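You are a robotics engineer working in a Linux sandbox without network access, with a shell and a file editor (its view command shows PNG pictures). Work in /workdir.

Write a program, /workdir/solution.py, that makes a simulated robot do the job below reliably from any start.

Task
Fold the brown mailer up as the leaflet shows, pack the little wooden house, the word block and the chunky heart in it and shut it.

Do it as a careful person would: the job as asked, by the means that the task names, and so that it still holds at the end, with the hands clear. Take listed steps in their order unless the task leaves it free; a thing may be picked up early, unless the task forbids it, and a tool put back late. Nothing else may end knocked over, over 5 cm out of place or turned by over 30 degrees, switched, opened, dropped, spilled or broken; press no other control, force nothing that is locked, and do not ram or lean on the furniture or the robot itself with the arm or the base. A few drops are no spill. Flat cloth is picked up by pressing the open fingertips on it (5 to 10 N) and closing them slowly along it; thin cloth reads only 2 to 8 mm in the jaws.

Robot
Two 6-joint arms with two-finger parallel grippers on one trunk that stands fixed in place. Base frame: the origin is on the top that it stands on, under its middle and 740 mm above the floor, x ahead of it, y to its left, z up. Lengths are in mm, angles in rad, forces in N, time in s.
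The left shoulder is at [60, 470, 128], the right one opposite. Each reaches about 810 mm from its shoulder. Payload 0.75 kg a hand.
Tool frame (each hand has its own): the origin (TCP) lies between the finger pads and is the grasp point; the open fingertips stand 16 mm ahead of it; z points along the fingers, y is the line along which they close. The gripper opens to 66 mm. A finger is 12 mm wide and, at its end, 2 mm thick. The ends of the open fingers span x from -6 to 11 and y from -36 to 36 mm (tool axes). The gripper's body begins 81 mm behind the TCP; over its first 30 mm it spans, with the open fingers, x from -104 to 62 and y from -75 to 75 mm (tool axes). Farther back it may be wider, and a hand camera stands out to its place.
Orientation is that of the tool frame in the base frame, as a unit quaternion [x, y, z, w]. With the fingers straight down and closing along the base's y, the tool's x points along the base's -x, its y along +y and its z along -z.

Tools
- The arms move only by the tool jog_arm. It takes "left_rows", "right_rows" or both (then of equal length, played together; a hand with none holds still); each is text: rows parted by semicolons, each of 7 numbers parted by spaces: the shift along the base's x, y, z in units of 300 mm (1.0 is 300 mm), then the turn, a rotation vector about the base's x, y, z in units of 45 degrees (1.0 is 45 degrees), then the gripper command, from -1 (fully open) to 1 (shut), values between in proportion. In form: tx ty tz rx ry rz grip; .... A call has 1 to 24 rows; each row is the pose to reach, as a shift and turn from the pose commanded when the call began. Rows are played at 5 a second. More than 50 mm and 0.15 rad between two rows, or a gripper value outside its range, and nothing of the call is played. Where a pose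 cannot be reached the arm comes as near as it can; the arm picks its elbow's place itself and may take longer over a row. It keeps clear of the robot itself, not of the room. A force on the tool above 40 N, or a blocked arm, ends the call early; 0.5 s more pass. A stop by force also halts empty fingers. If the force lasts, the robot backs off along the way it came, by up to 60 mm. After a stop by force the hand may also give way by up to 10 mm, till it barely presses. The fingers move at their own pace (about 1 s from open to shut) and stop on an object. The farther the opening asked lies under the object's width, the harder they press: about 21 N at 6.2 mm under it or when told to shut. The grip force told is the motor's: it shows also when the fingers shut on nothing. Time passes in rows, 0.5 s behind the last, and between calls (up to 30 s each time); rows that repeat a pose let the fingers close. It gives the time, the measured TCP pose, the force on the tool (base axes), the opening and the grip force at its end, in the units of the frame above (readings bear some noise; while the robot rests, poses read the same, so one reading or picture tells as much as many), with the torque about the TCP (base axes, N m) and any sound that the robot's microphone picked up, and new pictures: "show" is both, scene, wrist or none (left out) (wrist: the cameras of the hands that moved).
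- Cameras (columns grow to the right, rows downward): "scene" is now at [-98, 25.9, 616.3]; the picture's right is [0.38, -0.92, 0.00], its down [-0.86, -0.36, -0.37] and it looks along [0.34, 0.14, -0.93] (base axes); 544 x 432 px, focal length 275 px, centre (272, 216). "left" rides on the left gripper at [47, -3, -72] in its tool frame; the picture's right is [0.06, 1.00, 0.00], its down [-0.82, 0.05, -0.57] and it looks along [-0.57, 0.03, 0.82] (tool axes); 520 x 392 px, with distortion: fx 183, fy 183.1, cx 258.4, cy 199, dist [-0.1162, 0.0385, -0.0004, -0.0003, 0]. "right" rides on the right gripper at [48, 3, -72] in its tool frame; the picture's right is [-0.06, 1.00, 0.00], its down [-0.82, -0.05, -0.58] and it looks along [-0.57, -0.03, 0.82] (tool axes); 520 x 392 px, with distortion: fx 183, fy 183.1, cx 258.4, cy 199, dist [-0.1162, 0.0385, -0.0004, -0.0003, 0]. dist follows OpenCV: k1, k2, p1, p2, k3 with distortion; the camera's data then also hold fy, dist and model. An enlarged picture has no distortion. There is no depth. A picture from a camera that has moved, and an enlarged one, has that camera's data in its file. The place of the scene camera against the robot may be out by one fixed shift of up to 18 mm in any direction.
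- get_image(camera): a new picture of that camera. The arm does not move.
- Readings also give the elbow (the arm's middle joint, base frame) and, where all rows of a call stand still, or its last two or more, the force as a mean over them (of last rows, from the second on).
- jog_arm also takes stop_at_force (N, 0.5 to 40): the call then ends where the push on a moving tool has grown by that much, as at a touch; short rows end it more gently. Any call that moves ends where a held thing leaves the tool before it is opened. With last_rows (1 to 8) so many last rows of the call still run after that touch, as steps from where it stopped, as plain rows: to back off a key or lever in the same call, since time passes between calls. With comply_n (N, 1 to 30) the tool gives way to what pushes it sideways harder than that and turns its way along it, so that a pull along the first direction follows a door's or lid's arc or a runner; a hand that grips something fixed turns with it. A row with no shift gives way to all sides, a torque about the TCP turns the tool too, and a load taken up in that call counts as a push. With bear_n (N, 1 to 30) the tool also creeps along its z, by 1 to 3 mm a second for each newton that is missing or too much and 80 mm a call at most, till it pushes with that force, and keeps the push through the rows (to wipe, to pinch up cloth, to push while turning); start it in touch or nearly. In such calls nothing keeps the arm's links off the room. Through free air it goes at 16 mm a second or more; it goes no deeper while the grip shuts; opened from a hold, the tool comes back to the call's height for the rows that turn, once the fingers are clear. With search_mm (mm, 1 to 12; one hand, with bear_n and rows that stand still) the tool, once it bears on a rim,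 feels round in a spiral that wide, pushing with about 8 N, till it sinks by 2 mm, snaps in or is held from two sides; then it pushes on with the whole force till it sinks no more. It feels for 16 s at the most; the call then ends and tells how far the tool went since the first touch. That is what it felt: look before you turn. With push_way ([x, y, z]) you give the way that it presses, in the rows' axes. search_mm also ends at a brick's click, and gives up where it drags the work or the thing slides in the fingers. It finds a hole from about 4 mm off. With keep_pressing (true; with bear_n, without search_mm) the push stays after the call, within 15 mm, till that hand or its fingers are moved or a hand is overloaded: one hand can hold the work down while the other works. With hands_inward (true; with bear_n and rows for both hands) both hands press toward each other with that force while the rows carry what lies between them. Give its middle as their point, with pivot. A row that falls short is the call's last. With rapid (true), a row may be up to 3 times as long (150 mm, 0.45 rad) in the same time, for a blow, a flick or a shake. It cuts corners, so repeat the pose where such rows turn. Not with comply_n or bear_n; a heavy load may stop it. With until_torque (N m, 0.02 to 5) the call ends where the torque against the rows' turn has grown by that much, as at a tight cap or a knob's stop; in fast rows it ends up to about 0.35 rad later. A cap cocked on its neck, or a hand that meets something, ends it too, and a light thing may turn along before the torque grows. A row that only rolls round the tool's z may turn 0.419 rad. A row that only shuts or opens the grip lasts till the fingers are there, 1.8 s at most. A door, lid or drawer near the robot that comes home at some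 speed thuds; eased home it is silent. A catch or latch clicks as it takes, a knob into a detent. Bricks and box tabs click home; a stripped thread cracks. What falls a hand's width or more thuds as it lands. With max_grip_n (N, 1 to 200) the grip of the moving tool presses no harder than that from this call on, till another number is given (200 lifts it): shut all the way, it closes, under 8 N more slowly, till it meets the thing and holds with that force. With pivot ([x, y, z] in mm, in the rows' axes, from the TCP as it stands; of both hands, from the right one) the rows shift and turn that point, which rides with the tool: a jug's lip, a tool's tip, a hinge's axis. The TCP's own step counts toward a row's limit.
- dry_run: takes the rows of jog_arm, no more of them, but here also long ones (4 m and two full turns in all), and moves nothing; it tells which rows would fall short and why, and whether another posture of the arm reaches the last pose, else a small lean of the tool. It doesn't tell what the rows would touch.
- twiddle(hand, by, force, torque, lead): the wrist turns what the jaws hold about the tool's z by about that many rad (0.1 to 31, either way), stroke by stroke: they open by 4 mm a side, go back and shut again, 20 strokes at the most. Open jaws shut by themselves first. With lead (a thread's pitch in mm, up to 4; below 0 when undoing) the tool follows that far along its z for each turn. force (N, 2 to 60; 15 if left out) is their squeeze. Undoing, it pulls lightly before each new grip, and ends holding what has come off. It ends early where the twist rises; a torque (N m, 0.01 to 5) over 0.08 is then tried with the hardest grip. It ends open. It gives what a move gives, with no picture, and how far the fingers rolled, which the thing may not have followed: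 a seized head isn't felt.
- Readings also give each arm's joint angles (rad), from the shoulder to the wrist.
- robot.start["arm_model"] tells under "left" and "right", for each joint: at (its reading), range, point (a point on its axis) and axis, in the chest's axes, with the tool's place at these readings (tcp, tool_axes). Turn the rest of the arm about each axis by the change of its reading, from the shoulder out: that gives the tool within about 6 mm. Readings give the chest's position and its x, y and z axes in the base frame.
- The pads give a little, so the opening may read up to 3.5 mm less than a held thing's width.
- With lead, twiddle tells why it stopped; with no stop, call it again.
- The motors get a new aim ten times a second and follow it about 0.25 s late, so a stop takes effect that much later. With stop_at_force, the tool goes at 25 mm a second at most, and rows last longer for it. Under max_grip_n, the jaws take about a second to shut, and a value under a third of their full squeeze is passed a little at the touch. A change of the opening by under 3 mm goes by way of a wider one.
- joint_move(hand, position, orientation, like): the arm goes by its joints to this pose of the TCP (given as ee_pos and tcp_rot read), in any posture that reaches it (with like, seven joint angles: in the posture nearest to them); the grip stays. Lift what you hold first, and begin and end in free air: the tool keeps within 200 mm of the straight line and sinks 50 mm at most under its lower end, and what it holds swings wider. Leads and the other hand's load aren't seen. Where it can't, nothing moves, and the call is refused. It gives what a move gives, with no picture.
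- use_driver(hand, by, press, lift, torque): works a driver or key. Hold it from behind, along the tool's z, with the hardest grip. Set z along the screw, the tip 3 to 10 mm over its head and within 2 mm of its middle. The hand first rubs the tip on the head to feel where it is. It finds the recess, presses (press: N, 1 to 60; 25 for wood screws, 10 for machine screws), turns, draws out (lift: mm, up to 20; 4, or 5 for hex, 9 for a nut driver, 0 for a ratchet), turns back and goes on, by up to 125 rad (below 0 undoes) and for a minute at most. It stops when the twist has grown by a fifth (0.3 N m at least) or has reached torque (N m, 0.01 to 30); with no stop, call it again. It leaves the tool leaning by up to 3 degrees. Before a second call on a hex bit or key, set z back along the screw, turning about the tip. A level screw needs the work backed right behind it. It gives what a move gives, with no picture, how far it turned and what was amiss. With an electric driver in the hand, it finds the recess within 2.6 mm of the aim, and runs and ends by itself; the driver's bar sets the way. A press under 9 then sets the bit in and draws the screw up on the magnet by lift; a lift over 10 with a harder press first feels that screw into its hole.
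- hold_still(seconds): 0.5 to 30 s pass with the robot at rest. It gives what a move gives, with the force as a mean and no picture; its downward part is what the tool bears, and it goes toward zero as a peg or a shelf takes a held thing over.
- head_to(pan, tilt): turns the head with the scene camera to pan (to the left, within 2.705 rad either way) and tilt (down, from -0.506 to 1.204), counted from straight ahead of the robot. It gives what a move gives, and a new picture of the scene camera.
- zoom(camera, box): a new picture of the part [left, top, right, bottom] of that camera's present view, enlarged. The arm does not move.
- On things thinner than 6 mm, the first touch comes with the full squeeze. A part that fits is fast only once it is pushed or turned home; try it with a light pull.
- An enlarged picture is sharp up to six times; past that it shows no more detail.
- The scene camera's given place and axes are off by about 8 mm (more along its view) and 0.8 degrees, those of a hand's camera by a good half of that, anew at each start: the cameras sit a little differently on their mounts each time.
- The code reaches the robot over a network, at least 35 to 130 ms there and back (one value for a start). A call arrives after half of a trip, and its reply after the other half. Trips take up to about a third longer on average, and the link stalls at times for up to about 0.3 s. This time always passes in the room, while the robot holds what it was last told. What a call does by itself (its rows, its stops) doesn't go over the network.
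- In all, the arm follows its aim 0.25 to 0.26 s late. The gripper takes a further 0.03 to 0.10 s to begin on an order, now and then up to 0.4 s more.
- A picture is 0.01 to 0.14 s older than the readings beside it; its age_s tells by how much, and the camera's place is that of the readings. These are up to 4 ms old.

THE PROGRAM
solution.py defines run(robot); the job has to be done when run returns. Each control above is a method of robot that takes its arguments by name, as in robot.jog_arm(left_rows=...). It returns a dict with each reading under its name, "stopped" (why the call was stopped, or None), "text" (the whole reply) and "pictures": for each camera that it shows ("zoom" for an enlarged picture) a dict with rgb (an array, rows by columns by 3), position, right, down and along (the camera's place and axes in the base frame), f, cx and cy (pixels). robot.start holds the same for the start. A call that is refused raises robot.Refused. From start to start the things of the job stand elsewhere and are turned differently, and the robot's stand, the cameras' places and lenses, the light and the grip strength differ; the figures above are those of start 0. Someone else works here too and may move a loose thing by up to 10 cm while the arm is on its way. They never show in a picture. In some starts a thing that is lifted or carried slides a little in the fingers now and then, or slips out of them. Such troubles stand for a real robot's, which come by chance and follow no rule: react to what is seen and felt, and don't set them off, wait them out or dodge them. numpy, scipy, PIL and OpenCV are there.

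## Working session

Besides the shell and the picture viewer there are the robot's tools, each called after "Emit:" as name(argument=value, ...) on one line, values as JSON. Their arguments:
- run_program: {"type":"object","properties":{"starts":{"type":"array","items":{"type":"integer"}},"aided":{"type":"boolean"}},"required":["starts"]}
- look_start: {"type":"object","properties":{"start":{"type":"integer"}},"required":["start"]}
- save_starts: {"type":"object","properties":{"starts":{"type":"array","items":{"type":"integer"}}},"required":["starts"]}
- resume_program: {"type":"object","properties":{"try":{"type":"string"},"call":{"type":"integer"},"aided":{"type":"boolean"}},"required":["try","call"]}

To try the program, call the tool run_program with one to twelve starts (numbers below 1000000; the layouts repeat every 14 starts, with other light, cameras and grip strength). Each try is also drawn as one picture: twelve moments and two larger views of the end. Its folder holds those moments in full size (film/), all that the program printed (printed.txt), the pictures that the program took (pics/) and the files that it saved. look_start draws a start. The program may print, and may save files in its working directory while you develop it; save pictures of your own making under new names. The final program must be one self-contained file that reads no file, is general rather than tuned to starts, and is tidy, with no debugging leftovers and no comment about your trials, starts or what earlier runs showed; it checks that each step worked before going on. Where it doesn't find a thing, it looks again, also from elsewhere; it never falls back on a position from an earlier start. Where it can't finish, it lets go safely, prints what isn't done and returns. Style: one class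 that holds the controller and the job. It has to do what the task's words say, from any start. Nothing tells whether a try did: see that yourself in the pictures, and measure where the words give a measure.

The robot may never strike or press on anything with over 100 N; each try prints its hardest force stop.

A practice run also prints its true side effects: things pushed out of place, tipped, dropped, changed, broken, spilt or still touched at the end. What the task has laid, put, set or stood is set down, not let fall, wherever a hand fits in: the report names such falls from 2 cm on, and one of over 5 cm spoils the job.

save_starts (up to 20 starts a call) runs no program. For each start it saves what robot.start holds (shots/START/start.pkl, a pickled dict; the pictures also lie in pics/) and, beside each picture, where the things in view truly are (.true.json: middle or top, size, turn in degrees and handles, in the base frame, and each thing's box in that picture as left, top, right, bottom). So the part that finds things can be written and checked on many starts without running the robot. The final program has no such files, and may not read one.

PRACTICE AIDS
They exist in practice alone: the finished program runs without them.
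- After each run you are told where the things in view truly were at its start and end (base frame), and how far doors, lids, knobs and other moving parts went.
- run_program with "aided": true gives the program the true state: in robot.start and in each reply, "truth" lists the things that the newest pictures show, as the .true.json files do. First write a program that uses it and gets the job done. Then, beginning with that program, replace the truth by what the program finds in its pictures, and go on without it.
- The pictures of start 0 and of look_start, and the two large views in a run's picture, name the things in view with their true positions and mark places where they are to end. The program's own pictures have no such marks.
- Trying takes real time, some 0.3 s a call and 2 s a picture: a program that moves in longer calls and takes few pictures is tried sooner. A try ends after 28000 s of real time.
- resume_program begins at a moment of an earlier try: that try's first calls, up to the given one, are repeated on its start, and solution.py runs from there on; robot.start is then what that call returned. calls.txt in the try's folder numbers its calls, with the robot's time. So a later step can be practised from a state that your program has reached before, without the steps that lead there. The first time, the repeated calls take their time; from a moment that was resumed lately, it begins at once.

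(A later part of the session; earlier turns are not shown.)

```bash
cd /workdir && sed -n 276,300p src/p3.py; cat src/p4.py src/p6.py
```

```text
        rim = self.folded(EDGE_PANEL, EDGE_POINT, {FRONT_WALL: max(self.angles[FRONT_WALL], front)}, place)
        return np.linalg.norm(rim[rim[:, 2] > 8, :2], axis=1).min() - MAST_RADIUS

    def good_place(self, wish, passing=False):
        """The place nearest to a wished x, y and yaw at which the mailer has room to be worked on, or to pass."""
        rim = self.folded(EDGE_PANEL, EDGE_POINT, place=np.eye(4))
        support = [(0, 70, 0), *np.insert(PANELS['floor']['outline'], 2, 0, 1) * (0.5 if passing else 1)]
        bases = [model['point'][0, :2] for model in self.model.values()]

        def place(x):
            return rigid((x[0], x[1], 0), UP * math.radians(x[2]))

        def costs(x):
            points = apply(place(x), rim)
            room = vec(outside(self.void, apply(place(x), support)).min() - 5,
                       outside(self.tray, points[rim[:, 2] < 30]).min() - (18 if passing else 33),
                       self.leaflet_gap(points).min() - 5, cdist(points[:, :2], bases).min() - 115,
                       np.linalg.norm(apply(place(x), (0, -52, 0))) - 130, self.mast_gap(place(x)) - 25)
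            return np.r_[(x - wish) / (20, 30, 0.01 if passing or self.angles[FRONT_WALL] < 60 else 10), np.minimum(room, 0) / 3]

        return place(least_squares(costs, wish).x)

    def usual_place(self):
        return vec(215, -20 * np.sign(self.tray_middle[1]), -90)


    # The lid

    def crease_tuck(self, hand, angle=111):
        """Pinches a corner of the tuck flap and turns it over. By it, the lid is held upright, or bent back if it has sunk."""
        side, helper = self.side_of(hand), self.other(hand)
        lid, now = self.angles['lid'], self.angles['tuck']
        paths = []
        for slant, lean in ((50, 0), (62, 0), (50, -15), (62, -15), (40, -20)):
            pointing = -vec(side * math.sin(math.radians(slant)), math.cos(math.radians(slant)), 0)
            grasp = tool(vec(side * 47, 235, CARD / 2), pointing, UP)
            poses = [self.frames({'lid': a, 'tuck': b})['tuck'] @ grasp for a, b in np.linspace((lid, now), (lean - 0.6 * lid, angle), 9)]
            paths.append([poses[0] @ rigid((0, 0, -50))] + poses)
        self.hold_side(helper)
        path = self.easiest(hand, *paths)
        self.take_hold(hand, path)
        self.move(hand, path[2:], step=6, free=False)
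        self.dwell()
        self.move(hand, path[-2:5:-1], step=6, free=False)
        self.angles.update({'lid': lid * 0.4, 'tuck': 62})
        self.let_go(hand)
        self.release_side(helper)

    def fold_wing(self, hand, angle=155):
        """One finger sweeps a wing round, the other backs the lid."""
        side, helper = self.side_of(hand), self.other(hand)
        name, frame = ('wing', side), self.frames()['lid']
        now, inward = self.angles[name], frame[:3, 2]
        arc = [(now, 34, 24), *((a, np.interp(a, (20, 70), (34, 37)), 1) for a in np.linspace(now, angle, 12))]
        tips = [self.on_panel(name, a, reach, 163, off) for a, reach, off in arc]
        openings = [max(0, (tip - frame[:3, 3]) @ inward + np.interp(a, (100, 130), (5, 0))) for tip, (a, _, _) in zip(tips, arc)]
        ways = [frame[:3, :3] @ vec(-side * math.cos(pitch), -math.sin(pitch), 0) for pitch in np.radians((15, 28, 40))]
        path = self.easiest(hand, *([tool(tip - inward * opening / 2, way, inward) for tip, opening in zip(tips, openings)]
                                    for way in ways), angles={name: 90})
        self.hold_side(helper)
        self.arrive(hand, path, openings[0])
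        self.work(hand, path[1:], openings[1:])
        self.dwell()
        back = [i for i, (a, _, _) in enumerate(arc) if a > 75][-2::-1]
        self.work(hand, [path[i] for i in back], [openings[i] for i in back])
        self.move(hand, shifted(self.goal(hand), self.way(side * 25, 0, 0)), free=False)
        self.angles[name] = 92
        self.leave(hand)
        self.release_side(helper)

    @staticmethod
    def touching(point, inward, way, closing):
        """The pose in which the nearest corner of the shut fingertips meets a face at this point."""
        pose = tool(point, way, closing)
        return shifted(pose, -inward * (np.abs(inward @ pose[:3, :2]) @ (5, 2)))

    def hold_side(self, hand, along=15, force=24, beside=None):
        """Presses on the top of a side wall, clear of the lid."""
        side = self.side_of(hand)
        paths = [[tool(self.at(side * 86, along, 68), self.lean(side, yaw, 40), UP)] for yaw in (20, 0, -20, -35)]
        self.arrive(hand, self.easiest(hand, *paths, beside=beside), 0)
        self.press(hand, force, 8, self.way(-side * force / 8, 0, 0))

    def release_side(self, hand):
        self.bear({hand: np.zeros(3)})
        self.move(hand, shifted(self.goal(hand), self.way(self.side_of(hand) * 15, 0, 20)), free=False)
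        self.leave(hand)

    def press_lid(self, hand):
        """A fingertip presses the lid home, with its flaps already inside."""
        side, now = self.side_of(hand), self.angles['lid']
        stages = [(now, 22), *((a, 0) for a in np.linspace(now, 181 - self.angles[BACK_WALL], 3))]
        frames = [self.frames({'lid': lid})['lid'] @ rigid((-side * 30, 192, -off)) for lid, off in stages]
        paths = [[self.touching(frame[:3, 3], frame[:3, 2], way, np.cross(frame[:3, 2], way) if across else frame[:3, 2]) for frame in frames]
                 for way in (self.lean(side, 0, 62), self.lean(side, 10, 70), self.lean(side, -10, 50)) for across in (True, False)]
        path = self.easiest(hand, *paths, angles=[{'lid': lid} for lid, _ in stages])
        self.arrive(hand, path, 0)
        self.move(hand, path[1:], step=4, free=False)
        self.bear({hand: -UP * 8})
        self.dwell()
        self.move(hand, shifted(self.goal(hand), UP * 30), free=False)
        self.angles.update({'lid': 180 - self.angles[BACK_WALL], 'tuck': 90})
        self.leave(hand)

    def tuck_in(self, hand):
        """One finger brings the lid down, while the other turns the tuck flap in behind the front wall."""
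        side, helper, slant = self.side_of(hand), self.other(hand), self.angles[BACK_WALL] - 90
        lid, tuck = self.angles['lid'] + slant, self.angles['tuck']
        stages = [*((a, tuck, 32, 44) for a in np.linspace(lid, max(lid, 34), 4)), (38, 85, 34, 45), (42, 100, 35, 45),
                  (47, 113, 35, 45), (54, 114, 35, 45), (61, 112, 35, 45), (68, 108, 30, 45), (74, 102, 21, 45), (80, 92, 11, 45)]
        shapes = [{'lid': lid - slant, 'tuck': tuck} for lid, tuck, _, _ in stages]
        pairs = [(apply(frames['tuck'], (-side * 35, 210.8 + ahead, 0)), apply(frames['lid'], (-side * 35, 210.8 - behind, 0)))
                 for frames, (_, _, ahead, behind) in zip(map(self.frames, shapes), stages)]
        openings = [min(JAW, np.linalg.norm(front - rear)) for front, rear in pairs]
        paths = []
        for leans in ((40, 20), (50, 35), (30, 5), (55, 50)):
            path = []
            for (front, rear), lean in zip(pairs, np.radians(np.linspace(*leans, len(pairs)))):
                way = unit(np.cross(self.way(1, 0, 0), front - rear)) * math.cos(lean) - self.way(side, 0, 0) * math.sin(lean)
                path.append(tool((front + rear) / 2 - way * 5 * math.tan(lean), way, front - rear))
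            paths.append([path[0] @ rigid((0, 0, -40))] + path)
        self.hold_side(helper, 10)
        path = self.easiest(hand, *paths, angles=shapes[:1] + shapes)
        self.arrive(hand, path, JAW)
        for pose, opening in zip(path[1:], openings):
            self.move(hand, pose, step=4, openings=[opening])
            self.settle(hand, 2)
        self.move(hand, shifted(self.goal(hand), UP * 30), free=False, openings=[JAW])
        self.angles.update({'lid': 80, 'tuck': 97})
        self.leave(hand)
        self.release_side(helper)

    # The job

    def withdraw(self):
        """Frees the hands from whatever they were at, the last to come first, and parks them."""
        for hand in self.busy[::-1]:
            for tried in range(4):
                if hand in self.busy:
                    if tried:
                        self.trail[hand] = [(self.goal(hand) @ rigid((0, 0, -30)), self.opening[hand])]
                    with contextlib.suppress(Failed):
                        (self.let_go if hand in self.pinch else self.retrace)(hand)

    def attempt(self, step, *arguments):
        try:
            step(*arguments)
        except Failed as reason:
            print(f'{step.__name__} broke off: {reason}')
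            self.mishaps.append((step.__name__, arguments[0], self.place))
            self.withdraw()

    def leans_out(self, wall, step):
        """Whether a wall has yet to be pushed over. Once it has stood upright, a pinch sets it so again."""
        return self.angles[wall] < 70 or self.highest[wall] < 87 - 3 * self.tries[step]

    def box_steps(self):
        """What is left of the box, in the leaflet's order: the step, the hands for its tries, and how far it may bend creases."""
        angles, (near, far) = self.angles, self.hands_from_tray()
        either = (far, far, near, far, near)
        eared = {end: max(angles['ear', side, end] for side in SIDES) > 30 for end in (FRONT, BACK)}
        closer = sorted(HANDS, key=lambda hand: np.linalg.norm(self.at(0, -200, 0) - self.model[hand]['point'][1]))
        if angles[FRONT_WALL] <= 12 and not self.creased and (self.tries['bend_front'] > 1 or not list(self.edge_places())):
            yield self.crease_front, (closer[0], *closer) * 4, {FRONT_WALL: 20}
        if self.leans_out(FRONT_WALL, 'bend_front') and not eared[FRONT]:
            yield self.bend_front, (closer[0], *closer) * 2, {FRONT_WALL: 112}
        if angles[BACK_WALL] < 47:
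            yield self.raise_back, either, {BACK_WALL: 112}
        if self.leans_out(BACK_WALL, 'bend_back') and not eared[BACK]:
            yield self.bend_back, either, {BACK_WALL: 112}
        for end, fold in ((BACK, self.fold_back_ear), (FRONT, self.fold_front_ear)):
            for hand in (near, far):
                side = self.side_of(hand)
                if angles['ear', side, end] < 68 and angles['outer', side] < 35:
                    yield fold, (hand,) * 5, {}
        for hand in (near, far):
            side = self.side_of(hand)
            if angles['outer', side] < 35:
                yield self.raise_side, (hand,) * 5, {('outer', side): 90}
            elif not self.locked(side) or side in self.seated - self.latched and self.tries['lock_side', hand] < 4:
                yield self.lock_side, (hand,) * 6, {('outer', side): 90}
            elif side not in self.seated | self.latched:
                yield self.seat_side, (hand,) * 6, {('outer', side): 90}

    def lid_steps(self):
        """What is left of shutting the lid."""
        angles, (near, far) = self.angles, self.hands_from_tray()
        either = (far, far, near, far, near)
        shut = angles['lid'] + angles[BACK_WALL] - 90
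        if shut < 65 or angles['tuck'] < 76:
            if angles['tuck'] < 48 or angles['lid'] > 28:
                yield self.crease_tuck, either, {'lid': 100, 'tuck': 125}
            for hand in (far, near):
                if angles['wing', self.side_of(hand)] < 83:
                    yield self.fold_wing, (hand,) * 4, {('wing', self.side_of(hand)): 115}
            yield self.tuck_in, either, {'lid': 100, 'tuck': 125}
        elif shut < 87 or not self.tries['press_lid']:
            yield self.press_lid, either, {'lid': 100}

    def rehearse(self, place, step, hand, *arguments):
        """How hard a step would be with the mailer at a place, and the more so where it has broken off before.

        A copy of the controller goes through the step without the robot.
        """
        double = copy.deepcopy(self, {id(self.robot): None})
        double.place, double.hardest = place, 2 - self.mast_gap(place) / 15
        double.follow = double.send = double.limit_grip = double.dwell = double.park = double.leave = lambda *_: None
        double.joints, double.route = double.wanted.get, lambda hand, near: near
        with contextlib.suppress(Failed):
            getattr(double, step.__name__)(hand, *arguments)
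        return double.hardest + sum(0.25 for *what, where in self.mishaps if what == [step.__name__, hand] and self.apart(where, place) < 25)

    def ablest(self, place, step, hands, *arguments):
        """The first of the hands for which a step is easy, or else the one for which it is least hard, and how hard it is."""
        costs = {}
        for hand in dict.fromkeys(hands):
            if min(costs.values(), default=np.inf) > EASY:
                costs[hand] = self.rehearse(place, step, hand, *arguments)
        return min(costs.items(), key=lambda choice: choice[1])

    def stations(self):
        """Places at which the mailer might be worked on, the likeliest first."""
        usual, seen = self.usual_place(), []
        offsets = itertools.product((0, 30, -50, -100), range(-120, 121, 40), (0, 20, -20))
        if self.angles[FRONT_WALL] < 60:
            usual = vec(*self.place[:2, 3], math.degrees(heading(self.place)))
            offsets = itertools.product((0, 35, -35, -70), range(-80, 81, 40), (0,))
            seen.append(self.place)
            yield from (self.place, *self.edge_places())
        for offset in sorted(offsets, key=lambda offset: np.linalg.norm(np.divide(offset, (60, 50, 12)))):
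            place = self.good_place(usual + offset)
            for choice in (self.place, place) if self.apart(self.place, place) < 28 else (place,):
                if all(self.apart(choice, other) > 15 for other in seen):
                    seen.append(choice)
                    yield choice

    def arrange(self, step, hands, places):
        """What to do for a step: the step itself with one of the hands, or first a move to a place where it is easier."""
        best, least = (step, hands[0]), np.inf
        move = self.drag_blank if self.angles[FRONT_WALL] < 60 else self.move_mailer
        for rank, place in enumerate(places):
            hand, cost = self.ablest(place, step, hands)
            choice = (step, hand)
            if place is not self.place and cost < least:
                hand, effort = self.ablest(self.place, move, self.hands_from_tray()[::-1], place)
                choice, cost = (move, hand, place), max(cost, effort - 0.3)
            if cost + rank / 100 < least:
                best, least = choice, cost + rank / 100
            if least < EASY + rank / 100:
                break
        return best

    def work_through(self, steps):
        """Does the first step that is left and looks at what came of it, until none is left."""
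        moves = 0
        while (task := next(steps(), None)):
            step, hands, changed = task
            key = step.__name__ if len(set(hands)) > 1 else (step.__name__, hands[0])
            before = (self.place, dict(self.angles))
            if self.tries[key] == len(hands):
                raise Failed(f'{step.__name__} did not succeed')
            places = itertools.islice(self.stations(), 30) if moves < 4 and self.angles['lid'] < 30 else [self.place]
            action = self.arrange(step, hands[self.tries[key]:], places)
            self.attempt(*action)
            if action[0] == step:
                self.tries[key] += 1
                moves = 0
            else:
                moves, changed = moves + 1, {FRONT_WALL: 112} if self.angles[FRONT_WALL] > 60 else {}
            self.look(changed, before)
            self.highest |= self.angles

    def run(self):
        stages = {'find the mailer': self.calibrate, 'find the tray': lambda: self.survey(self.corrected(('scene', self.view, self.view))),
                  'fold the box': lambda: self.work_through(self.box_steps), 'pack the things': self.pack_things,
                  'shut the lid': lambda: self.work_through(self.lid_steps)}
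        for done, stage in enumerate(stages.values()):
            try:
                stage()
            except (Failed, self.robot.Refused) as reason:
                self.withdraw()
                print(f'Stopped, as {reason}. Not done: {", ".join(list(stages)[done:])}.')
                return
        doubt = '' if len(self.latched) == len(SIDES) else ' Not sure to be done: a side wall was not heard to latch.'
        print('The mailer is folded, packed and shut.' + doubt)
```

```bash
cd /workdir && cat src/p5.py; cat src/p2c.py
```

```text
    # Packing

    def searches(self):
        """Pictures in which to search for the things, each with a point to search round and how far."""
        middle = self.at(0, 0, CARD + THING_HEIGHT)
        for point, reach in ((middle, 80), (self.tray_middle, 150), (middle, 200), (vec(150, 0, 18), 450)):
            yield self.scene_shot(point, reach + 25), point, reach
        for hand in self.hands_from_tray():
            for point in (middle, vec(120, HANDS[hand] * 230, 18), vec(280, HANDS[hand] * 230, 18)):
                yield self.overview(hand, point), point, 200

    def find_things(self):
        """The poses of the things' tops."""
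        best = {name: (0, None) for name in THINGS}
        for count, (shot, point, reach) in enumerate(self.searches()):
            for name, found in best.items():
                if found[0] < 0.75:
                    best[name] = max(found, self.locate(shot, name, point, reach), key=lambda choice: choice[0])
            missing = [name for name, (score, _) in best.items() if score < (LIKENESS if count else 0.75)]
            if not missing:
                return {name: pose for name, (_, pose) in best.items()}
        raise Failed(f'the {missing[0]} was not found')

    def footprint(self, name, pose):
        """A thing's outline in the mailer's frame."""
        return apply(np.linalg.inv(self.place) @ pose, np.insert(THINGS[name]['outline'], 2, 0, 1))[:, :2]

    @staticmethod
    def free_slot(name, others):
        """The place near a thing's own in which it has most room, and how much that is."""
        outline = THINGS[name]['outline']
        x, y = outline.max(0)
        slots = np.array(list(itertools.product(np.arange(x - 67, 67.1 - x), np.arange(y - 35, 42.1 - y))))
        points = np.array(list(itertools.product(np.linspace(-x, x, 7), np.linspace(-y, y, 7)))) + slots[:, None]
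        room = np.min([np.full(len(slots), 9), *(outside(convex(other), points).min(1) for other in others)], 0)
        best = np.argmin(np.linalg.norm(slots - THINGS[name]['slot'], axis=1) - 3 * room)
        return slots[best], room[best]

    def packing_paths(self, hand, name, pose, slot):
        """Ways for the hand to go above a thing, on to it and with it to its slot. Also the thing's pose in the hand."""
        side, pitch = self.side_of(hand), math.radians(np.interp(slot[1], (-13, 13), (13, 25.5)))
        grip = tool(vec(0, 0, -9), vec(0, math.sin(pitch), -math.cos(pitch)), vec(1, 0, 0))
        roll = math.radians(np.interp(abs(slot[0]) + THINGS[name]['outline'][:, 0].max(), (54, 66), (0, 12)))
        x, y, _ = apply(np.linalg.inv(self.place), pose[:3, 3])
        height = 50 if side * x > 150 else 85
        inside = [self.place @ rigid((side * 150, slot[1], z)) for z in (height, 85)]
        inside += [self.place @ rigid((*slot, z), (0, -np.sign(slot[0]) * roll, 0)) for z in (85, CARD + THING_HEIGHT)]
        paths = []
        for spot, half in itertools.product(((max(abs(x), 250), y), (300, -40), (220, -90)), (0, np.pi)):
            start, spot = pose @ turn(UP, half), self.at(side * spot[0], spot[1], height)
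            change = (heading(self.place) - heading(start) + np.pi) % (2 * np.pi) - np.pi
            for way in [change] + [change - math.copysign(2 * np.pi, change)] * (abs(change) > 2.2):
                carry = [shifted(start, UP * (height - start[2, 3]))]
                carry += [rigid(spot, UP * (heading(start) + way * t)) for t in np.linspace(0, 1, 5)]
                for above in (start @ tool(UP * 65, -UP, vec(1, 0, 0)), start @ grip @ rigid((0, 0, -80))):
                    paths.append([above] + [place @ grip for place in (start, *carry, *inside)])
        return paths, np.linalg.inv(grip)

    def pack(self, name, pose, slot):
        """Takes a thing from where it lies and sets it down in the mailer."""
        hand = min(HANDS, key=lambda h: np.linalg.norm(pose[:3, 3] - self.model[h]['point'][0]))
        size = 2 * THINGS[name]['outline'][:, 0].max()
        for _ in range(4):
            paths, held = self.packing_paths(hand, name, pose, slot)
            path = self.easiest(hand, *paths, either_finger=False)
            if hand in self.busy and np.abs(self.posture(hand, path)[1] - self.wanted[hand]).max() < 0.8:
                self.move(hand, path[0])
            else:
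                if hand in self.busy:
                    self.leave(hand)
                self.arrive(hand, path, size + 14)
            before, (score, pose) = pose, self.locate(self.hand_shot(hand), name, pose[:3, 3], 110)
            if score < LIKENESS - 0.07:
                raise Failed(f'the {name} is gone from where it lay')
            if np.linalg.norm(pose[:3, 3] - before[:3, 3]) < 8 and abs(between(before, pose)[5]) < 0.3:
                break
        path[1:3] = [pose @ np.linalg.inv(before) @ step for step in path[1:3]]
        self.move(hand, path[1] @ rigid((0, 0, -22)))
        self.settle(hand)
        self.move(hand, path[1], step=6)
        self.pinch[hand] = (size + 10, 65)
        self.grip(hand, 0)
        self.check_grip(hand, name)
        try:
            self.set_down(hand, name, path[2:], held)
        except Failed:
            if self.width(hand) > size - 7:
                passed = np.argmin([distance(self.pose(hand), step) for step in path[2:-1]])
                self.move(hand, path[2 + passed:0:-1], free=False)
            raise
        self.squeeze(hand, size + 5, size - 3)
        del self.pinch[hand]
        self.leave_mailer(hand)

    def leave_mailer(self, hand):
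        """Lifts a hand out of the mailer and away from the lid, and parks it."""
        self.trail[hand] = []
        above = shifted(self.goal(hand), UP * (78 - self.goal(hand)[2, 3]))
        self.move(hand, [above, shifted(above, self.way(0, -25, 15))], step=8, free=False)
        self.leave(hand)

    def check_grip(self, hand, name):
        if not -7 < self.width(hand) - 2 * THINGS[name]['outline'][:, 0].max() < 5:
            raise Failed(f'the {name} does not sit between the fingers')

    def set_down(self, hand, name, path, held):
        """Carries a thing to the mailer's side, sees how it sits in the fingers and where the mailer is, and lowers it in."""
        self.move(hand, path[:-2])
        self.check_grip(hand, name)
        place = self.place
        self.look()
        if self.apart(place, self.place) > 30:
            raise Failed('the mailer has been moved')
        shot = self.hand_shot(hand)
        expected = self.pose(hand) @ held
        score, seen = self.locate(shot, name, expected[:3, 3], 16, held=True)
        slid = self.way(0, 1, 0) * (self.way(0, 1, 0) @ (seen - expected)[:3, 3]) * (score > LIKENESS - 0.15)
        *_, side, above, down = (shifted(self.place @ np.linalg.inv(place) @ pose, -slid) for pose in path)
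        self.move(hand, [side, above])
        self.settle(hand)
        self.check_grip(hand, name)
        self.move(hand, shifted(down, UP * 18), step=8)
        self.settle(hand)
        self.move(hand, shifted(down, -UP * 1.5), step=3, free=False, push=-UP * 2)

    def push_aside(self, name, pose):
        """Pushes a thing that lies in the mailer towards its side wall with the shut fingertips."""
        side, outline = np.sign(THINGS[name]['slot'][0]), self.footprint(name, pose)
        hand = max(HANDS, key=lambda h: -self.side_of(h) * side)
        inner, y = (side * outline[:, 0]).min(), outline[:, 1].mean()
        points = [(inner - 14, 80), (inner - 14, CARD + 7), (inner + 64 - (side * outline[:, 0]).max(), CARD + 7)]
        paths = [[tool(self.at(side * x, y, z), self.way(0, lean, -1), self.way(1, 0, 0)) for x, z in points] for lean in (0.3, 0.45, 0.15)]
        path = self.easiest(hand, *paths)
        self.arrive(hand, path, 0)
        self.move(hand, path[1], step=10)
        self.settle(hand)
        self.move(hand, [path[2], path[1]], step=3)
        self.leave_mailer(hand)

    def packing_steps(self, poses):
        """What is left of the packing. Things in the mailer have to leave room for the rest, and for the lid's flaps."""
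        outlines = {name: self.footprint(name, pose) for name, pose in poses.items() if self.ground(pose[:3, 3]) == CARD}
        for name in THINGS:
            others = {other: outline for other, outline in outlines.items() if other != name}
            slot, room = self.free_slot(name, others.values())
            if name in outlines:
                if (np.abs(outlines[name][:, 0]).max() > 75 or outlines[name][:, 1].min() < -42) and self.tries['pack', name] < 4:
                    yield self.pack, name, poses[name], slot
                continue
            for other in sorted(others, key=lambda other: np.abs(others[other][:, 0]).max()):
                if room < 1.5 and abs(THINGS[other]['slot'][0]) > 20 and self.tries['push_aside', other] < 2:
                    yield self.push_aside, other, poses[other]
            yield self.pack, name, poses[name], slot

    def pack_things(self):
        """Packs until every thing is seen to lie well in the mailer."""
        self.look()
        while (task := next(self.packing_steps(self.find_things()), None)):
            key = task[0].__name__, task[1]
            if self.tries[key] == 6:
                raise Failed(f'the {task[1]} could not be packed')
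            self.tries[key] += 1
            self.attempt(*task)
            self.look()

    # The table and the things on it

    def survey(self, camera):
        """Finds the tray and the floor beyond the table. The leaflet stands behind the flat blank."""
        grain = 4
        rgb, points = self.from_above(camera, (150, 0), 560, grain)
        flat = apply(np.linalg.inv(self.place), points)
        beside = np.min([outside(panel['figure'], flat) for panel in PANELS.values()], 0)
        lit = (rgb.sum(2) > 120) & (beside > 8)
        colour = np.log(cv2.GaussianBlur(rgb, (3, 3), 0) + 5)
        colour -= np.median(colour[lit & (beside < 40)], 0)
        figures = []
        for mix, least, area in (((-0.6, 1, -0.4), 0.07, 12000), ((1, 0, -1), 0.2, 40000)):
            mask = cv2.morphologyEx((lit & (colour @ mix > least)).astype(np.uint8), cv2.MORPH_OPEN, np.ones((3, 3)))
            _, labels, stats, _ = cv2.connectedComponentsWithStats(mask)
            large = np.flatnonzero(stats[1:, cv2.CC_STAT_AREA] * grain ** 2 > area) + 1
            figures.append(points[np.isin(labels, large)][:, :2])
        green, floor = figures
        if not len(green):
            raise Failed('the tray was not found')
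        self.tray_middle = vec(*green.mean(0), TRAY_FLOOR + THING_HEIGHT)
        self.tray = convex(cv2.boxPoints(cv2.minAreaRect(np.float32(green))))
        self.void = convex(floor if len(floor) else [(2000, 0), (2100, 0), (2100, 100)])
        self.leaflet = np.linalg.inv(self.place @ rigid((0, 280, 0)))

    def leaflet_gap(self, points):
        """How far points are from the leaflet, which leans back."""
        x, y, z = apply(self.leaflet, points).T
        return np.max([0.5 * z - 0.86 * y, np.abs(x) - 250, z - 280], 0)

    def ground(self, point):
        """The height of what a thing rests on at this point."""
        if outside(PANELS['floor']['figure'], apply(np.linalg.inv(self.place), point)) < 0:
            return CARD
        return TRAY_FLOOR if outside(self.tray, point) < 0 else 0

    def in_sight(self, camera, points):
        """Which points of a level grid the mailer does not hide from a camera."""
        eye, origin, seen = camera['position'], points[0, 0], np.ones(points.shape[:2], np.float32)
        for name, frame in self.frames().items():
            corners = apply(frame, np.insert(PANELS[name]['outline'], 2, 0, 1))
            if corners[:, 2].max() > origin[2]:
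                heights = np.clip(corners[:, 2:], origin[2], eye[2] - 20)
                shadow = eye[:2] + (corners[:, :2] - eye[:2]) * (eye[2] - origin[2]) / (eye[2] - heights)
                cv2.fillPoly(seen, [((shadow - origin[:2]) / (points[1, 0, 0] - origin[0]))[:, ::-1].astype(np.int32)], 0)
        return seen

    def match_thing(self, camera, name, middle, reach, grain, yaws):
        """How well a thing's shape, with the sides that face the camera, fits a picture at best, and the pose of its top there."""
        thing, half = THINGS[name], round(50 / grain)
        rgb, points = self.from_above(camera, middle, reach + half * grain, grain, middle[2])
        image = np.maximum(np.log(rgb + 20) @ thing['colour'], 0).astype(np.float32)
        image = cv2.morphologyEx(image, cv2.MORPH_CLOSE, np.ones((2 * round(2 / grain) + 1,) * 2))
        image -= image.mean()
        seen = self.in_sight(camera, points)
        ring = cv2.getStructuringElement(cv2.MORPH_ELLIPSE, (2 * round(6 / grain) + 1,) * 2)
        sight = camera['position'] - middle
        foot = sight[:2] * THING_HEIGHT / (sight[2] + THING_HEIGHT)
        layers = [(thing['outline'], foot * depth, thing['sides']) for depth in (1, 0.7, 0.35)]
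        layers += [(thing['outline'], 0, 1), *((mark, 0, 0) for mark in thing['marks'])]
        best = (-1, None)
        for yaw in yaws:
            shape = np.zeros((2 * half + 1,) * 2, np.uint8)
            for outline, shift, value in layers:
                corners = ((outline @ rigid(rotvec=UP * yaw)[:2, :2].T + shift) / grain + half)[:, ::-1]
                cv2.fillPoly(shape, [(corners * 16).round().astype(np.int32)], 255 * value, cv2.LINE_AA, 4)
            near = cv2.dilate((shape > 0).astype(np.float32), ring)
            near, shape = near / near.sum(), shape / np.float32(255)
            share, a, aa, b, bb, ab = (cv2.matchTemplate(seen * image ** i, near * shape ** k, cv2.TM_CCORR) + 1e-6
                                       for i, k in ((0, 0), (1, 0), (2, 0), (0, 1), (0, 2), (1, 1)))
            spread = np.abs((aa - a * a / share + 0.05 ** 2) * (bb - b * b / share)) + 1e-6
            _, score, _, (column, row) = cv2.minMaxLoc((ab - a * b / share) * np.sqrt(np.clip(share * 1.25, 0, 1) / spread))
            if score > best[0]:
                best = (score, rigid(points[row + half, column + half], UP * yaw))
        return best

    def locate(self, shot, name, middle, reach, held=False):
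        """How well a picture shows a thing within reach of a point, and the pose of its top."""
        camera = self.corrected(shot)
        _, pose = self.match_thing(camera, name, middle, reach, 2, np.radians(np.arange(0, 360, 10)))
        if not held:
            pose[2, 3] = self.ground(pose[:3, 3]) + THING_HEIGHT
        return self.match_thing(camera, name, pose[:3, 3], 6, 0.6, heading(pose) + np.radians(np.arange(-10, 11, 2)))
```

```bash
cd /workdir && cat src/p2.py src/p2b.py
```

```text
    # The mailer's shape

    def frames(self, angles=None, place=None):
        """The poses that carry each panel from the flat blank to where it is."""
        angles = {**self.angles, **(angles or {})}
        frames = {None: self.place if place is None else place}
        for name, panel in PANELS.items():
            frames[name] = frames[panel['parent']] @ turn(panel['axis'], math.radians(angles[name]), panel['crease'])
        del frames[None]
        return frames

    def folded(self, panels, flat, angles=None, place=None):
        """Where points of the flat blank are, given with the numbers of their panels."""
        frames = np.array(list(self.frames(angles, place).values()))[panels]
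        return np.einsum('nij,nj->ni', frames[:, :3, :3], flat) + frames[:, :3, 3]

    def on_panel(self, name, angle, reach, along=0, off=0):
        """A point on a panel's outer face, or off it, when the panel stands at this angle."""
        panel = PANELS[name]
        point = panel['crease'] + panel['out'] * reach + np.abs(panel['axis']) * along - UP * (CARD / 2 + off)
        return apply(self.frames({name: angle})[name], point)

    def at(self, *point):
        return apply(self.place, point)

    def way(self, *direction):
        return self.place[:3, :3] @ direction

    @staticmethod
    def apart(place, other):
        """How far the floor's corners move from one place to another."""
        corners = np.insert(PANELS['floor']['outline'], 2, 0, 1)
        return np.linalg.norm(apply(place, corners) - apply(other, corners), axis=1).max()

    def locked(self, side):
        return self.angles['outer', side] > 78 and self.angles['top', side] + self.angles['inner', side] > 160

    # Pictures

    def corrected(self, shot, mount=None, offset=None):
        """A picture's camera, freed of the errors of its mount and of the joints."""
        name, picture, q = shot
        mount = self.mount[name] if mount is None else mount
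        if name == 'scene':
            head = np.vstack([np.column_stack([q[k] for k in ('right', 'down', 'along', 'position')]), [0, 0, 0, 1]])
            return carried(picture, head @ rigid(mount[:3], mount[3:]) @ np.linalg.inv(head))
        read = self.forward(name, q)[0]
        true = self.forward(name, q + (self.offset[name] if offset is None else offset))[0]
        lens = rigid((47, 0, -88))
        return carried(picture, true @ lens @ rigid(mount[:3], mount[3:]) @ np.linalg.inv(read @ lens))

    def hand_shot(self, hand):
        self.reply = self.robot.hold_still(seconds=0.5)
        return hand, self.robot.get_image(camera=hand)['pictures'][hand], self.joints(hand)

    def overview(self, hand, point):
        """A picture of a point on the table, from a hand high above it."""
        side = HANDS[hand]
        poses = [tool(vec(*point[:2], 250) + (x, side * y, 0), vec(-x, -side * y, -400), vec(side, 0, 0))
                 for x in (0, 70) for y in (0, 100)]
        self.busy.append(hand)
        self.swing_to(hand, min((self.posture(hand, [pose]) for pose in poses), key=lambda choice: max(choice[0], 0.8))[1])
        shot = self.hand_shot(hand)
        self.park(hand)
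        return shot

    def face(self, point):
        pan = math.atan2(point[1], point[0] + 110)
        tilt = min(1.2, math.atan2(620 - point[2], math.hypot(point[0] + 95, point[1])))
        self.reply = self.robot.head_to(pan=pan, tilt=tilt)
        self.view = self.reply['pictures']['scene']
        return 'scene', self.view, self.view

    def scene_shot(self, point, reach):
        """An enlarged picture of what lies within reach of a point."""
        camera = self.corrected(('scene', self.view, self.view))
        size = vec(*self.view['rgb'].shape[1::-1])
        half = size / size[1] * min(size[1] / 2, camera['f'] * reach / ((point - camera['position']) @ camera['along']))
        middle = np.clip(project(camera, point), half, size - half)
        box = np.r_[middle - half, middle + half].round().astype(int).tolist()
        return 'scene', self.robot.zoom(camera='scene', box=box)['pictures']['zoom'], self.view

    @staticmethod
    def from_above(camera, middle, reach, grain, height=0):
        """The picture laid on a level plane: rows run along x, columns along y."""
        steps = np.arange(-reach, reach + 1e-6, grain)
        x, y = np.meshgrid(middle[0] + steps, middle[1] + steps, indexing='ij')
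        points = np.stack([x, y, np.full_like(x, height)], -1)
        uv = project(camera, points).astype(np.float32) - 0.5
        return cv2.remap(camera['rgb'], uv[..., 0], uv[..., 1], cv2.INTER_LINEAR).astype(np.float32), points

    def find_blank(self, camera):
        """Searches the table for the brown shape of the flat blank. Tells how well it matches."""
        grain, reach = 4, 280
        rgb, points = self.from_above(camera, (150, 0), 600, grain)
        lit = rgb.sum(2) > 120
        warmth = np.log((rgb[..., 0] + 5) / (rgb[..., 2] + 5))
        table = np.percentile(warmth[lit & (np.abs(points[..., 0] - 120) < 150)], 40)
        brown = (np.clip((warmth - table - 0.12) / 0.15, 0, 1) * lit).astype(np.float32)
        best = (-1, None)
        for yaw in np.radians(np.arange(0, 360, 3)):
            shape = np.zeros((2 * reach // grain + 1,) * 2, np.uint8)
            for panel in PANELS.values():
                corners = (panel['outline'] @ rigid(rotvec=UP * yaw)[:2, :2].T + reach) / grain
                cv2.fillPoly(shape, [corners[:, ::-1].round().astype(np.int32)], 1)
            inner, outer = (change(shape, np.ones((13, 13), np.uint8)).astype(np.float32) for change in (cv2.erode, cv2.dilate))
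            pattern = (shape - 0.7 * inner) / (shape - 0.7 * inner).sum() - (outer - shape) / (outer - shape).sum()
            _, score, _, (column, row) = cv2.minMaxLoc(cv2.matchTemplate(brown, pattern, cv2.TM_CCORR))
            if score > best[0]:
                best = (score, rigid(points[row + reach // grain, column + reach // grain], UP * yaw))
        self.place = best[1]
        return best[0]

    # Calibration on the flat blank

    def match_blank(self, camera):
        """Finds the flat blank's rim in a picture: points on the blank, their pixels and the rim's normals there."""
        flat, outward = EDGE_POINT[~EDGE_JOINED], EDGE_NORMAL[~EDGE_JOINED]
        points, outward = apply(self.place, flat), outward @ self.place[:3, :3].T
        rgb = camera['rgb'].astype(float)
        warmth, size = rgb[..., 0] - rgb[..., 2], vec(*rgb.shape[1::-1])
        box = np.ones((7, 7), np.uint8)
        dark = cv2.dilate(cv2.morphologyEx((rgb.sum(2) < 170).astype(np.uint8), cv2.MORPH_OPEN, box), box)

        def nudged(x):
            return carried(camera, rigid(x[:3]) @ turn(x[3:], 1 / 200, camera['position']))

        x = np.zeros(6)
        for span in (24, 24, 16, 10, 6, 4, 3, 3):
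            now = nudged(x)
            uv = project(now, points)
            normal = unit((project(now, points + np.cross(UP, outward)) - uv)[:, ::-1] * (1, -1) + 1e-9)
            normal *= np.sign(((project(now, points + outward) - uv) * normal).sum(1))[:, None]
            steps = np.arange(-span, span + 0.1, 0.5)
            lines = np.moveaxis(uv[:, None] + normal[:, None] * steps[:, None] - 0.5, -1, 0)[::-1]
            values = map_coordinates(gaussian_filter(warmth, max(0.5, span / 14)), lines, order=1, mode='nearest')
            fall = (values[:, :-2] - values[:, 2:]) * (1 - map_coordinates(dark, lines[..., 1:-1], order=0, mode='nearest'))
            where, height = peak(fall, steps[1:-1], span)
            seen = ((unit(points - now['position']) @ now['along'] > 0.45) & (height > (2.5 if span > 8 else 5))
                    & (np.abs(uv - size / 2) < size / 2 - 5).all(1))
            if seen.sum() < 40:
                return None
            pixels, normal = (uv + normal * where[:, None])[seen], normal[seen]
            fit = least_squares(lambda x: np.r_[((project(nudged(x), points[seen]) - pixels) * normal).sum(1), x * 0.02],
                                x, loss='cauchy', f_scale=max(0.4, span / 7))
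            x = fit.x
        good = np.abs(fit.fun[:-6]) < 0.8
        return (flat[seen][good], pixels[good], normal[good]) if good.sum() > 60 and good.mean() > 0.6 else None

    def adjust(self, matches):
        """Fits the blank's place, the cameras' mounts and the joints' offsets to the matched rims. Tells the error left."""
        spread = np.r_[50, 50, 0.2, np.tile(np.repeat([6, 0.012], 3), 3), np.full(12, 0.025)]
        place = self.place

        def unpack(x):
            x = x * spread
            return (shifted(place, (x[0], x[1], 0), UP * x[2]), dict(zip(self.mount, x[3:21].reshape(3, 6))),
                    dict(zip(HANDS, x[21:].reshape(2, 6))))

        def errors(x):
            blank, mount, offset = unpack(x)
            return np.concatenate([
                ((project(self.corrected(shot, mount[shot[0]], offset.get(shot[0])), apply(blank, flat)) - pixels) * normal).sum(1)
                * min(1, 500 / shot[1]['f']) for shot, (flat, pixels, normal) in matches] + [x * 2])

        fit = least_squares(errors, np.zeros(len(spread)), loss='soft_l1')
        self.place, self.mount, self.offset = unpack(fit.x)
        return np.sqrt(np.mean(fit.fun ** 2))

    def calibration_poses(self, hand):
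        side = HANDS[hand]
        middle = vec(np.clip(self.place[0, 3], 190, 250), np.clip(self.place[1, 3], -60, 60), 0)
        for point, along, housing in (((20, 110, 110), (0, -0.1), (0, -1)), ((60, 30, 80), (-0.6, 0), (-1, -0.3)),
                                      ((90, 70, 70), (0, 0), (-1, 0)), ((0, -20, 90), (-0.3, 0.3), (1, -0.2)),
                                      ((-10, 130, 70), (0.4, -0.5), (1, -0.5)), ((0, 170, 70), (-0.3, -0.4), (-0.2, -1)),
                                      ((40, -40, 80), (0, -0.5), (-1, 0)), ((10, 40, 150), (0.1, 0.2), (0.3, -1))):
            flip = vec(1, side, 1)
            along = vec(*along, -1) * flip
            yield tool(middle + point * flip, along, np.cross(vec(*housing, 0) * flip, along))

    def sight_blank(self):
        for point in ((150, 0, 0), (150, 300, 0), (150, -300, 0), (450, 0, 0)):
            if self.find_blank(self.corrected(self.face(point))) > 0.3:
                return self.place
        raise Failed('the flat mailer was not found')

    def calibrate(self):
        """Looks at the flat blank from many sides. It must lie still for that, or all is done again."""
        for hand in sorted(HANDS, key=lambda h: abs(self.pose(h)[1, 3])):
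            self.park(hand)
        for _ in range(4):
            before = self.sight_blank()
            shots = [self.scene_shot(self.at(0, 50, 0), 250)]
            for hand in HANDS:
                for pose in self.calibration_poses(hand):
                    strain, q = self.posture(hand, [pose])
                    if strain < 1:
                        self.swing_to(hand, q)
                        shots.append(self.hand_shot(hand))
                self.park(hand)
            if self.apart(before, self.sight_blank()) > 15:
                continue
            matches = [(shot, match) for shot in shots if (match := self.match_blank(self.corrected(shot)))]
            counts = collections.Counter(shot[0] for shot, _ in matches)
            if counts['scene'] and min(counts[hand] for hand in HANDS) > 2 and self.adjust(matches) < 1:
                return
        raise Failed('the cameras could not be calibrated')

    # Following the mailer as it is folded

    @staticmethod
    def edge_maps(camera):
        """Per pixel: is it not a hand's, how much it looks like cut card, and the slopes of light and of hue."""
        rgb = np.log(camera['rgb'] + np.float32(8))
        light, warmth, box = rgb.mean(2), rgb[..., 0] - rgb[..., 2], np.ones((7, 7), np.uint8)
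        hand = ((light < np.percentile(light, 70) - 0.65) & (warmth < np.percentile(warmth, 90) - 0.35)).astype(np.uint8)
        clear = 1 - cv2.dilate(cv2.morphologyEx(hand, cv2.MORPH_OPEN, box), box)
        clear[[0, -1]] = clear[:, [0, -1]] = 0
        flutes = gaussian_filter(np.clip((cv2.morphologyEx(light, cv2.MORPH_CLOSE, box) - light - 0.2) / 0.6, 0, 1), 1.2)
        slopes = [gaussian_filter(c, 1, order=order) for c in (light, 1.5 * warmth) for order in ((0, 1), (1, 0))]
        return np.dstack([clear, flutes, *slopes]).astype(np.float32)

    def edges_seen(self, camera, angles, place, without=()):
        """The edges in view: their panels, points on the blank, pixels, normals there, weights, and which show flutes."""
        back = np.linalg.inv(list(self.frames(angles, place).values()))
        eye = back[:, :3, :3] @ camera['position'] + back[:, :3, 3]
        sight = unit(eye[EDGE_PANEL] - EDGE_POINT)
        cut = ~EDGE_JOINED & ((sight * EDGE_NORMAL).sum(1) > 0.3)
        flat = EDGE_POINT - np.outer(np.where(cut, 1, 1 - np.sign(sight[:, 2])), UP * CARD / 2)
        points, ahead = (self.folded(EDGE_PANEL, p, angles, place) for p in (flat, flat + np.cross(UP, EDGE_NORMAL)))
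        bend = np.array([abs({**self.angles, **angles}[name]) for name in PANELS])
        seen = ~EDGE_JOINED | (bend[EDGE_PANEL] > 30) & EDGE_CREASE
        for i, (name, panel) in enumerate(PANELS.items()):
            if name in without:
                seen &= EDGE_PANEL != i
                continue
            local = apply(back[i], points)
            share = (CARD / 2 - local[:, 2]) / (eye[i, 2] - local[:, 2])
            behind = np.flatnonzero((share > 0.004) & (share < 1) & (EDGE_PANEL != i))
            crossing = local[behind, :2] + share[behind, None] * (eye[i, :2] - local[behind, :2])
            seen[behind] &= outside(panel['figure'], crossing) > 1.2
        uv = project(camera, points[seen])
        tangent = project(camera, ahead[seen]) - uv
        weight = np.linalg.norm(tangent, axis=1) * np.where(EDGE_JOINED[seen], 0.4, 1)
        return EDGE_PANEL[seen], flat[seen], uv, unit(tangent[:, ::-1] * (1, -1) + 1e-9), weight, cut[seen]

    @staticmethod
    def edge_strength(maps, uv, normal, cut, steps):
        """How clear the edges are at steps across them (1: clear), and whether the picture shows these places."""
        lines = (uv[:, None] + normal[:, None] * steps[:, None] - 0.5).astype(np.float32)
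        values = [cv2.remap(part, lines[..., 0], lines[..., 1], cv2.INTER_LINEAR) for part in (maps[..., :2], maps[..., 2:])]
        across = (values[1].reshape(*lines.shape[:2], 2, 2) * normal[:, None, None]).sum(-1)
        step = np.linalg.norm(across, axis=-1) / 0.06
        return np.where(cut[:, None], values[0][..., 1] / 0.22, step), values[0][..., 0].min(1) > 0.9

    def evidence(self, camera, maps, angles, without=()):
        """The length of the edges that the picture bears out, less a share for those that it does not."""
        _, _, uv, normal, weight, cut = self.edges_seen(camera, angles, self.place, without)
        strength, shown = self.edge_strength(maps, uv, normal, cut, vec(-1.3, 0, 1.3))
        cells = np.c_[np.round(uv / 3), np.round(np.abs(normal[:, 0]) * 1.5)] @ (4096, 4, 1)
        _, cell, crowd = np.unique(cells, return_inverse=True, return_counts=True)
        return (shown * weight * (np.minimum(strength.max(1), 1) / crowd[cell] ** 0.5 - 0.35)).sum()

    def fixed_angles(self):
        """The angles that the latched sides hold, and those of the wings where the lid hides them."""
        held = {name: 89.5 for side in self.latched for name in (*flap(side, 0, 0), ('ear', side, FRONT), ('ear', side, BACK))}
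        return held | {('wing', side): self.angles['wing', side] for side in SIDES if self.angles['lid'] > 30}

    def refine(self, camera, maps, spans):
        """Fits the mailer's place and angles to the edges nearby. Tells the share of them that was found."""
        names = [name for name in list(PANELS)[1:] if name not in self.fixed_angles()]
        for span in spans:
            panel, flat, uv, normal, weight, cut = self.edges_seen(camera, {}, self.place)
            steps = np.arange(-span - 0.5, span + 0.6, 0.5)
            strength, shown = self.edge_strength(maps, uv, normal, cut, steps)
            where, height = peak(strength, steps, span)
            found = shown & (height > 0.4) & (np.abs(where) < span)
            pixels, trust = uv + normal * where[:, None], np.sqrt(weight * np.clip(height, 0, 1)) * found

            def state(x):
                return {name: self.angles[name] + a for name, a in zip(names, x[3:])}, self.place @ rigid((*x[:2], 0), UP * x[2] / 100)

            def errors(x):
                points = self.folded(panel, flat, *state(x))
                return np.r_[((project(camera, points) - pixels) * normal).sum(1) * trust, x[:3] * 0.1, x[3:] * 0.6]

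            fit = least_squares(errors, np.zeros(3 + len(names)), loss='cauchy', f_scale=span / 4, max_nfev=6)
            angles, self.place = state(fit.x)
            self.angles.update(angles)
            self.lay_flat()
        return (weight * (found & (np.abs(where) < 1.2))).sum() / max((weight * shown).sum(), 200)

    def lay_flat(self):
        """No panel goes through the table."""
        for name, panel in list(PANELS.items())[1:]:
            while apply(self.frames()[name], np.insert(panel['outline'], 2, 0, 1))[:, 2].min() < -0.5 and self.angles[name] < 0:
                self.angles[name] = min(0, self.angles[name] + 1)

    def scan_crease(self, camera, maps, name, low, high):
        now = self.angles[name]
        choices = np.arange(low, high + 0.1, 1 if name in (BACK_WALL, 'lid') else 2.5)
        scores = [self.evidence(camera, maps, {name: a}) - abs(a - now) * 0.03 for a in choices]
        self.angles[name] = float(choices[np.argmax(scores)])

    def scan_flap(self, camera, maps, side):
        """Finds first the outer wall of a side flap and then how far the rest is rolled."""
        names, outers = list(flap(side, 0, 0)), np.arange(0, 91, 1.5)
        scores = np.array([self.evidence(camera, maps, flap(side, a, 0), names[1:]) for a in outers])
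        peaks = sorted(np.flatnonzero(scores == maximum_filter(scores, 5)), key=lambda i: -scores[i])[:2]
        shapes = [flap(side, a, roll) for a in {*outers[peaks], 90} for roll in range(0, 181, 4)]
        self.angles.update(max(shapes, key=lambda shape: self.evidence(camera, maps, shape)))

    def print_match(self, camera, maps, lid):
        """How well the picture shows the lid's print where it would be at this angle."""
        frame = self.frames({'lid': lid})['lid']
        points = apply(frame, LID_POINT)
        if frame[:3, 2] @ unit(points[0] - camera['position']) < 0.1:
            return 0
        uv = project(camera, points).astype(np.float32) - 0.5
        slopes = np.linalg.norm(cv2.remap(maps[..., 2:4], uv[:, :1], uv[:, 1:], cv2.INTER_LINEAR), axis=-1)
        return max(0, np.corrcoef(np.minimum(slopes.ravel(), 0.03), LID_PRINT)[0, 1])

    def scan_lid(self, camera, maps):
        """Finds the lid together with its tuck flap, which is either free or held by the front wall from inside."""
        shapes = [(lid, tuck) for lid in range(-8, 81, 2) for tuck in (0, 16, 32, 44, 54, 62, 70)]
        shapes += [(lid, min(102, 178 - lid)) for lid in range(60, 94)]
        match = {lid: 200 * self.print_match(camera, maps, lid) for lid in range(-8, 94)}
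        scores = [self.evidence(camera, maps, {'lid': lid, 'tuck': tuck}) + match[lid] for lid, tuck in shapes]
        self.angles['lid'], self.angles['tuck'] = shapes[np.argmax(scores)]

    def scan_place(self, camera, maps, reach, swing, without):
        """Searches the table nearby for the mailer in the shape that it is thought to have."""
        grain = max(2, reach / 25)
        size = 2 * int(grain * 0.7) + 1
        slopes = maps[..., 2:].reshape(*maps.shape[:2], 2, 2)
        ways = [vec(math.cos(a), math.sin(a)) for a in np.arange(8) * np.pi / 8]
        layers = [np.linalg.norm(slopes @ way, axis=-1) / 0.08 for way in ways] + [maps[..., 1] / 0.22]
        layers = np.array([(np.minimum(cv2.dilate(layer, np.ones((size, size))), 1) - 0.3) * (maps[..., 0] > 0.9) for layer in layers])
        panel, flat, _, _, weight, cut = (part[::2] for part in self.edges_seen(camera, {}, self.place, without))
        shifts = np.array([(x, y, 0) for x in np.arange(-reach, reach + 1, grain) for y in np.arange(-reach, reach + 1, grain)])
        best = []
        for yaw in np.arange(-swing, swing + 1e-6, grain / 170):
            place = self.place @ rigid(rotvec=UP * yaw)
            points = self.folded(panel, flat, place=place)
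            tangent = np.diff(project(camera, points), axis=0, append=0)
            layer = np.where(cut, 8, np.round(np.arctan2(-tangent[:, 0], tangent[:, 1]) * 8 / np.pi).astype(int) % 8)
            uv = np.clip(project(camera, points + shifts[:, None]), 0, vec(*maps.shape[1::-1]) - 1).astype(int)
            scores = layers[layer, uv[..., 1], uv[..., 0]] @ weight
            best.append((scores.max(), shifted(place, shifts[scores.argmax()])))
        self.place = max(best, key=lambda choice: choice[0])[1]

    def track(self, camera, ranges, reach, swing, unsure):
        """Finds the mailer's place by the panels that are known, and then the angles of the creases."""
        maps = self.edge_maps(camera)
        self.scan_place(camera, maps, reach, swing, unsure)
        for side in SIDES:
            if ('outer', side) in ranges:
                self.scan_flap(camera, maps, side)
        if 'tuck' in ranges:
            self.scan_lid(camera, maps)
            ranges = {**ranges, **{name: (self.angles[name] - 4, self.angles[name] + 4) for name in ('lid', 'tuck')}}
        for _ in range(2):
            for name in list(PANELS)[1:]:
                if name in ranges and name not in {**flap(1, 0, 0), **flap(-1, 0, 0)}:
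                    self.scan_crease(camera, maps, name, *ranges[name])
            share = self.refine(camera, maps, (4, 2.5, 2))
        return share, self.evidence(camera, maps, {})

    def look(self, changed=None, before=None):
        """Follows the mailer in a new picture, and searches for it if it is not where it was.

        The creases that have changed may have any angle up to the one given, and so may the ears
        that are not yet covered. A step may also have left the mailer as it was before.
        """
        guesses = [(self.place, self.angles), before or (self.place, self.angles)]
        fixed = self.fixed_angles()
        free = {name: (-8, highest) for name, highest in (changed or {}).items() if name not in fixed}
        unsure = set(free)
        if all(map(self.locked, SIDES)):
            free.update({FRONT_WALL: (80, 93), BACK_WALL: (80, 94)})
        for name, panel in PANELS.items():
            if panel['parent'] in unsure:
                unsure.add(name)
            if name[0] == 'ear' and self.angles[panel['parent']] > 30 and self.angles['outer', name[1]] < 35:
                free[name] = (-80, 115)
        camera = self.corrected(self.scene_shot(self.at(0, 25, 50), 195))
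        best = (0, -np.inf, *guesses[0])
        for guess, play, reach, swing, without in ((0, 8, 12, 0.07, ()), (1, 25, 35, 0.3, ()), (0, 25, 60, 0.4, unsure),
                                                   (0, 25, 140, 0.8, ()), (1, 25, 140, 0.8, ()), (1, 25, 140, 0.8, unsure)):
            self.place, self.angles = guesses[guess][0], {**guesses[guess][1], **fixed}
            ranges = {name: (max(-5, angle - play), angle + play) for name, angle in self.angles.items()
                      if angle > 10 and name not in fixed and (play > 10 or name in (BACK_WALL, 'lid'))}
            if reach > 100:
                camera = self.corrected(self.scene_shot(self.at(0, 25, 50), 310))
                self.scan_place(camera, self.edge_maps(camera), reach, swing, without)
                camera, reach, swing = self.corrected(self.scene_shot(self.at(0, 25, 50), 195)), 12, 0.07
            found = self.track(camera, {**ranges, **free}, reach, swing, without)
            best = max(best, (*found, self.place, self.angles), key=lambda choice: choice[1])
            if best[0] > (0.8 if play < 10 else 0.7):
                break
        share, _, self.place, self.angles = best
        if share < 0.5:
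            raise Failed('the mailer could not be made out')
        return share
```

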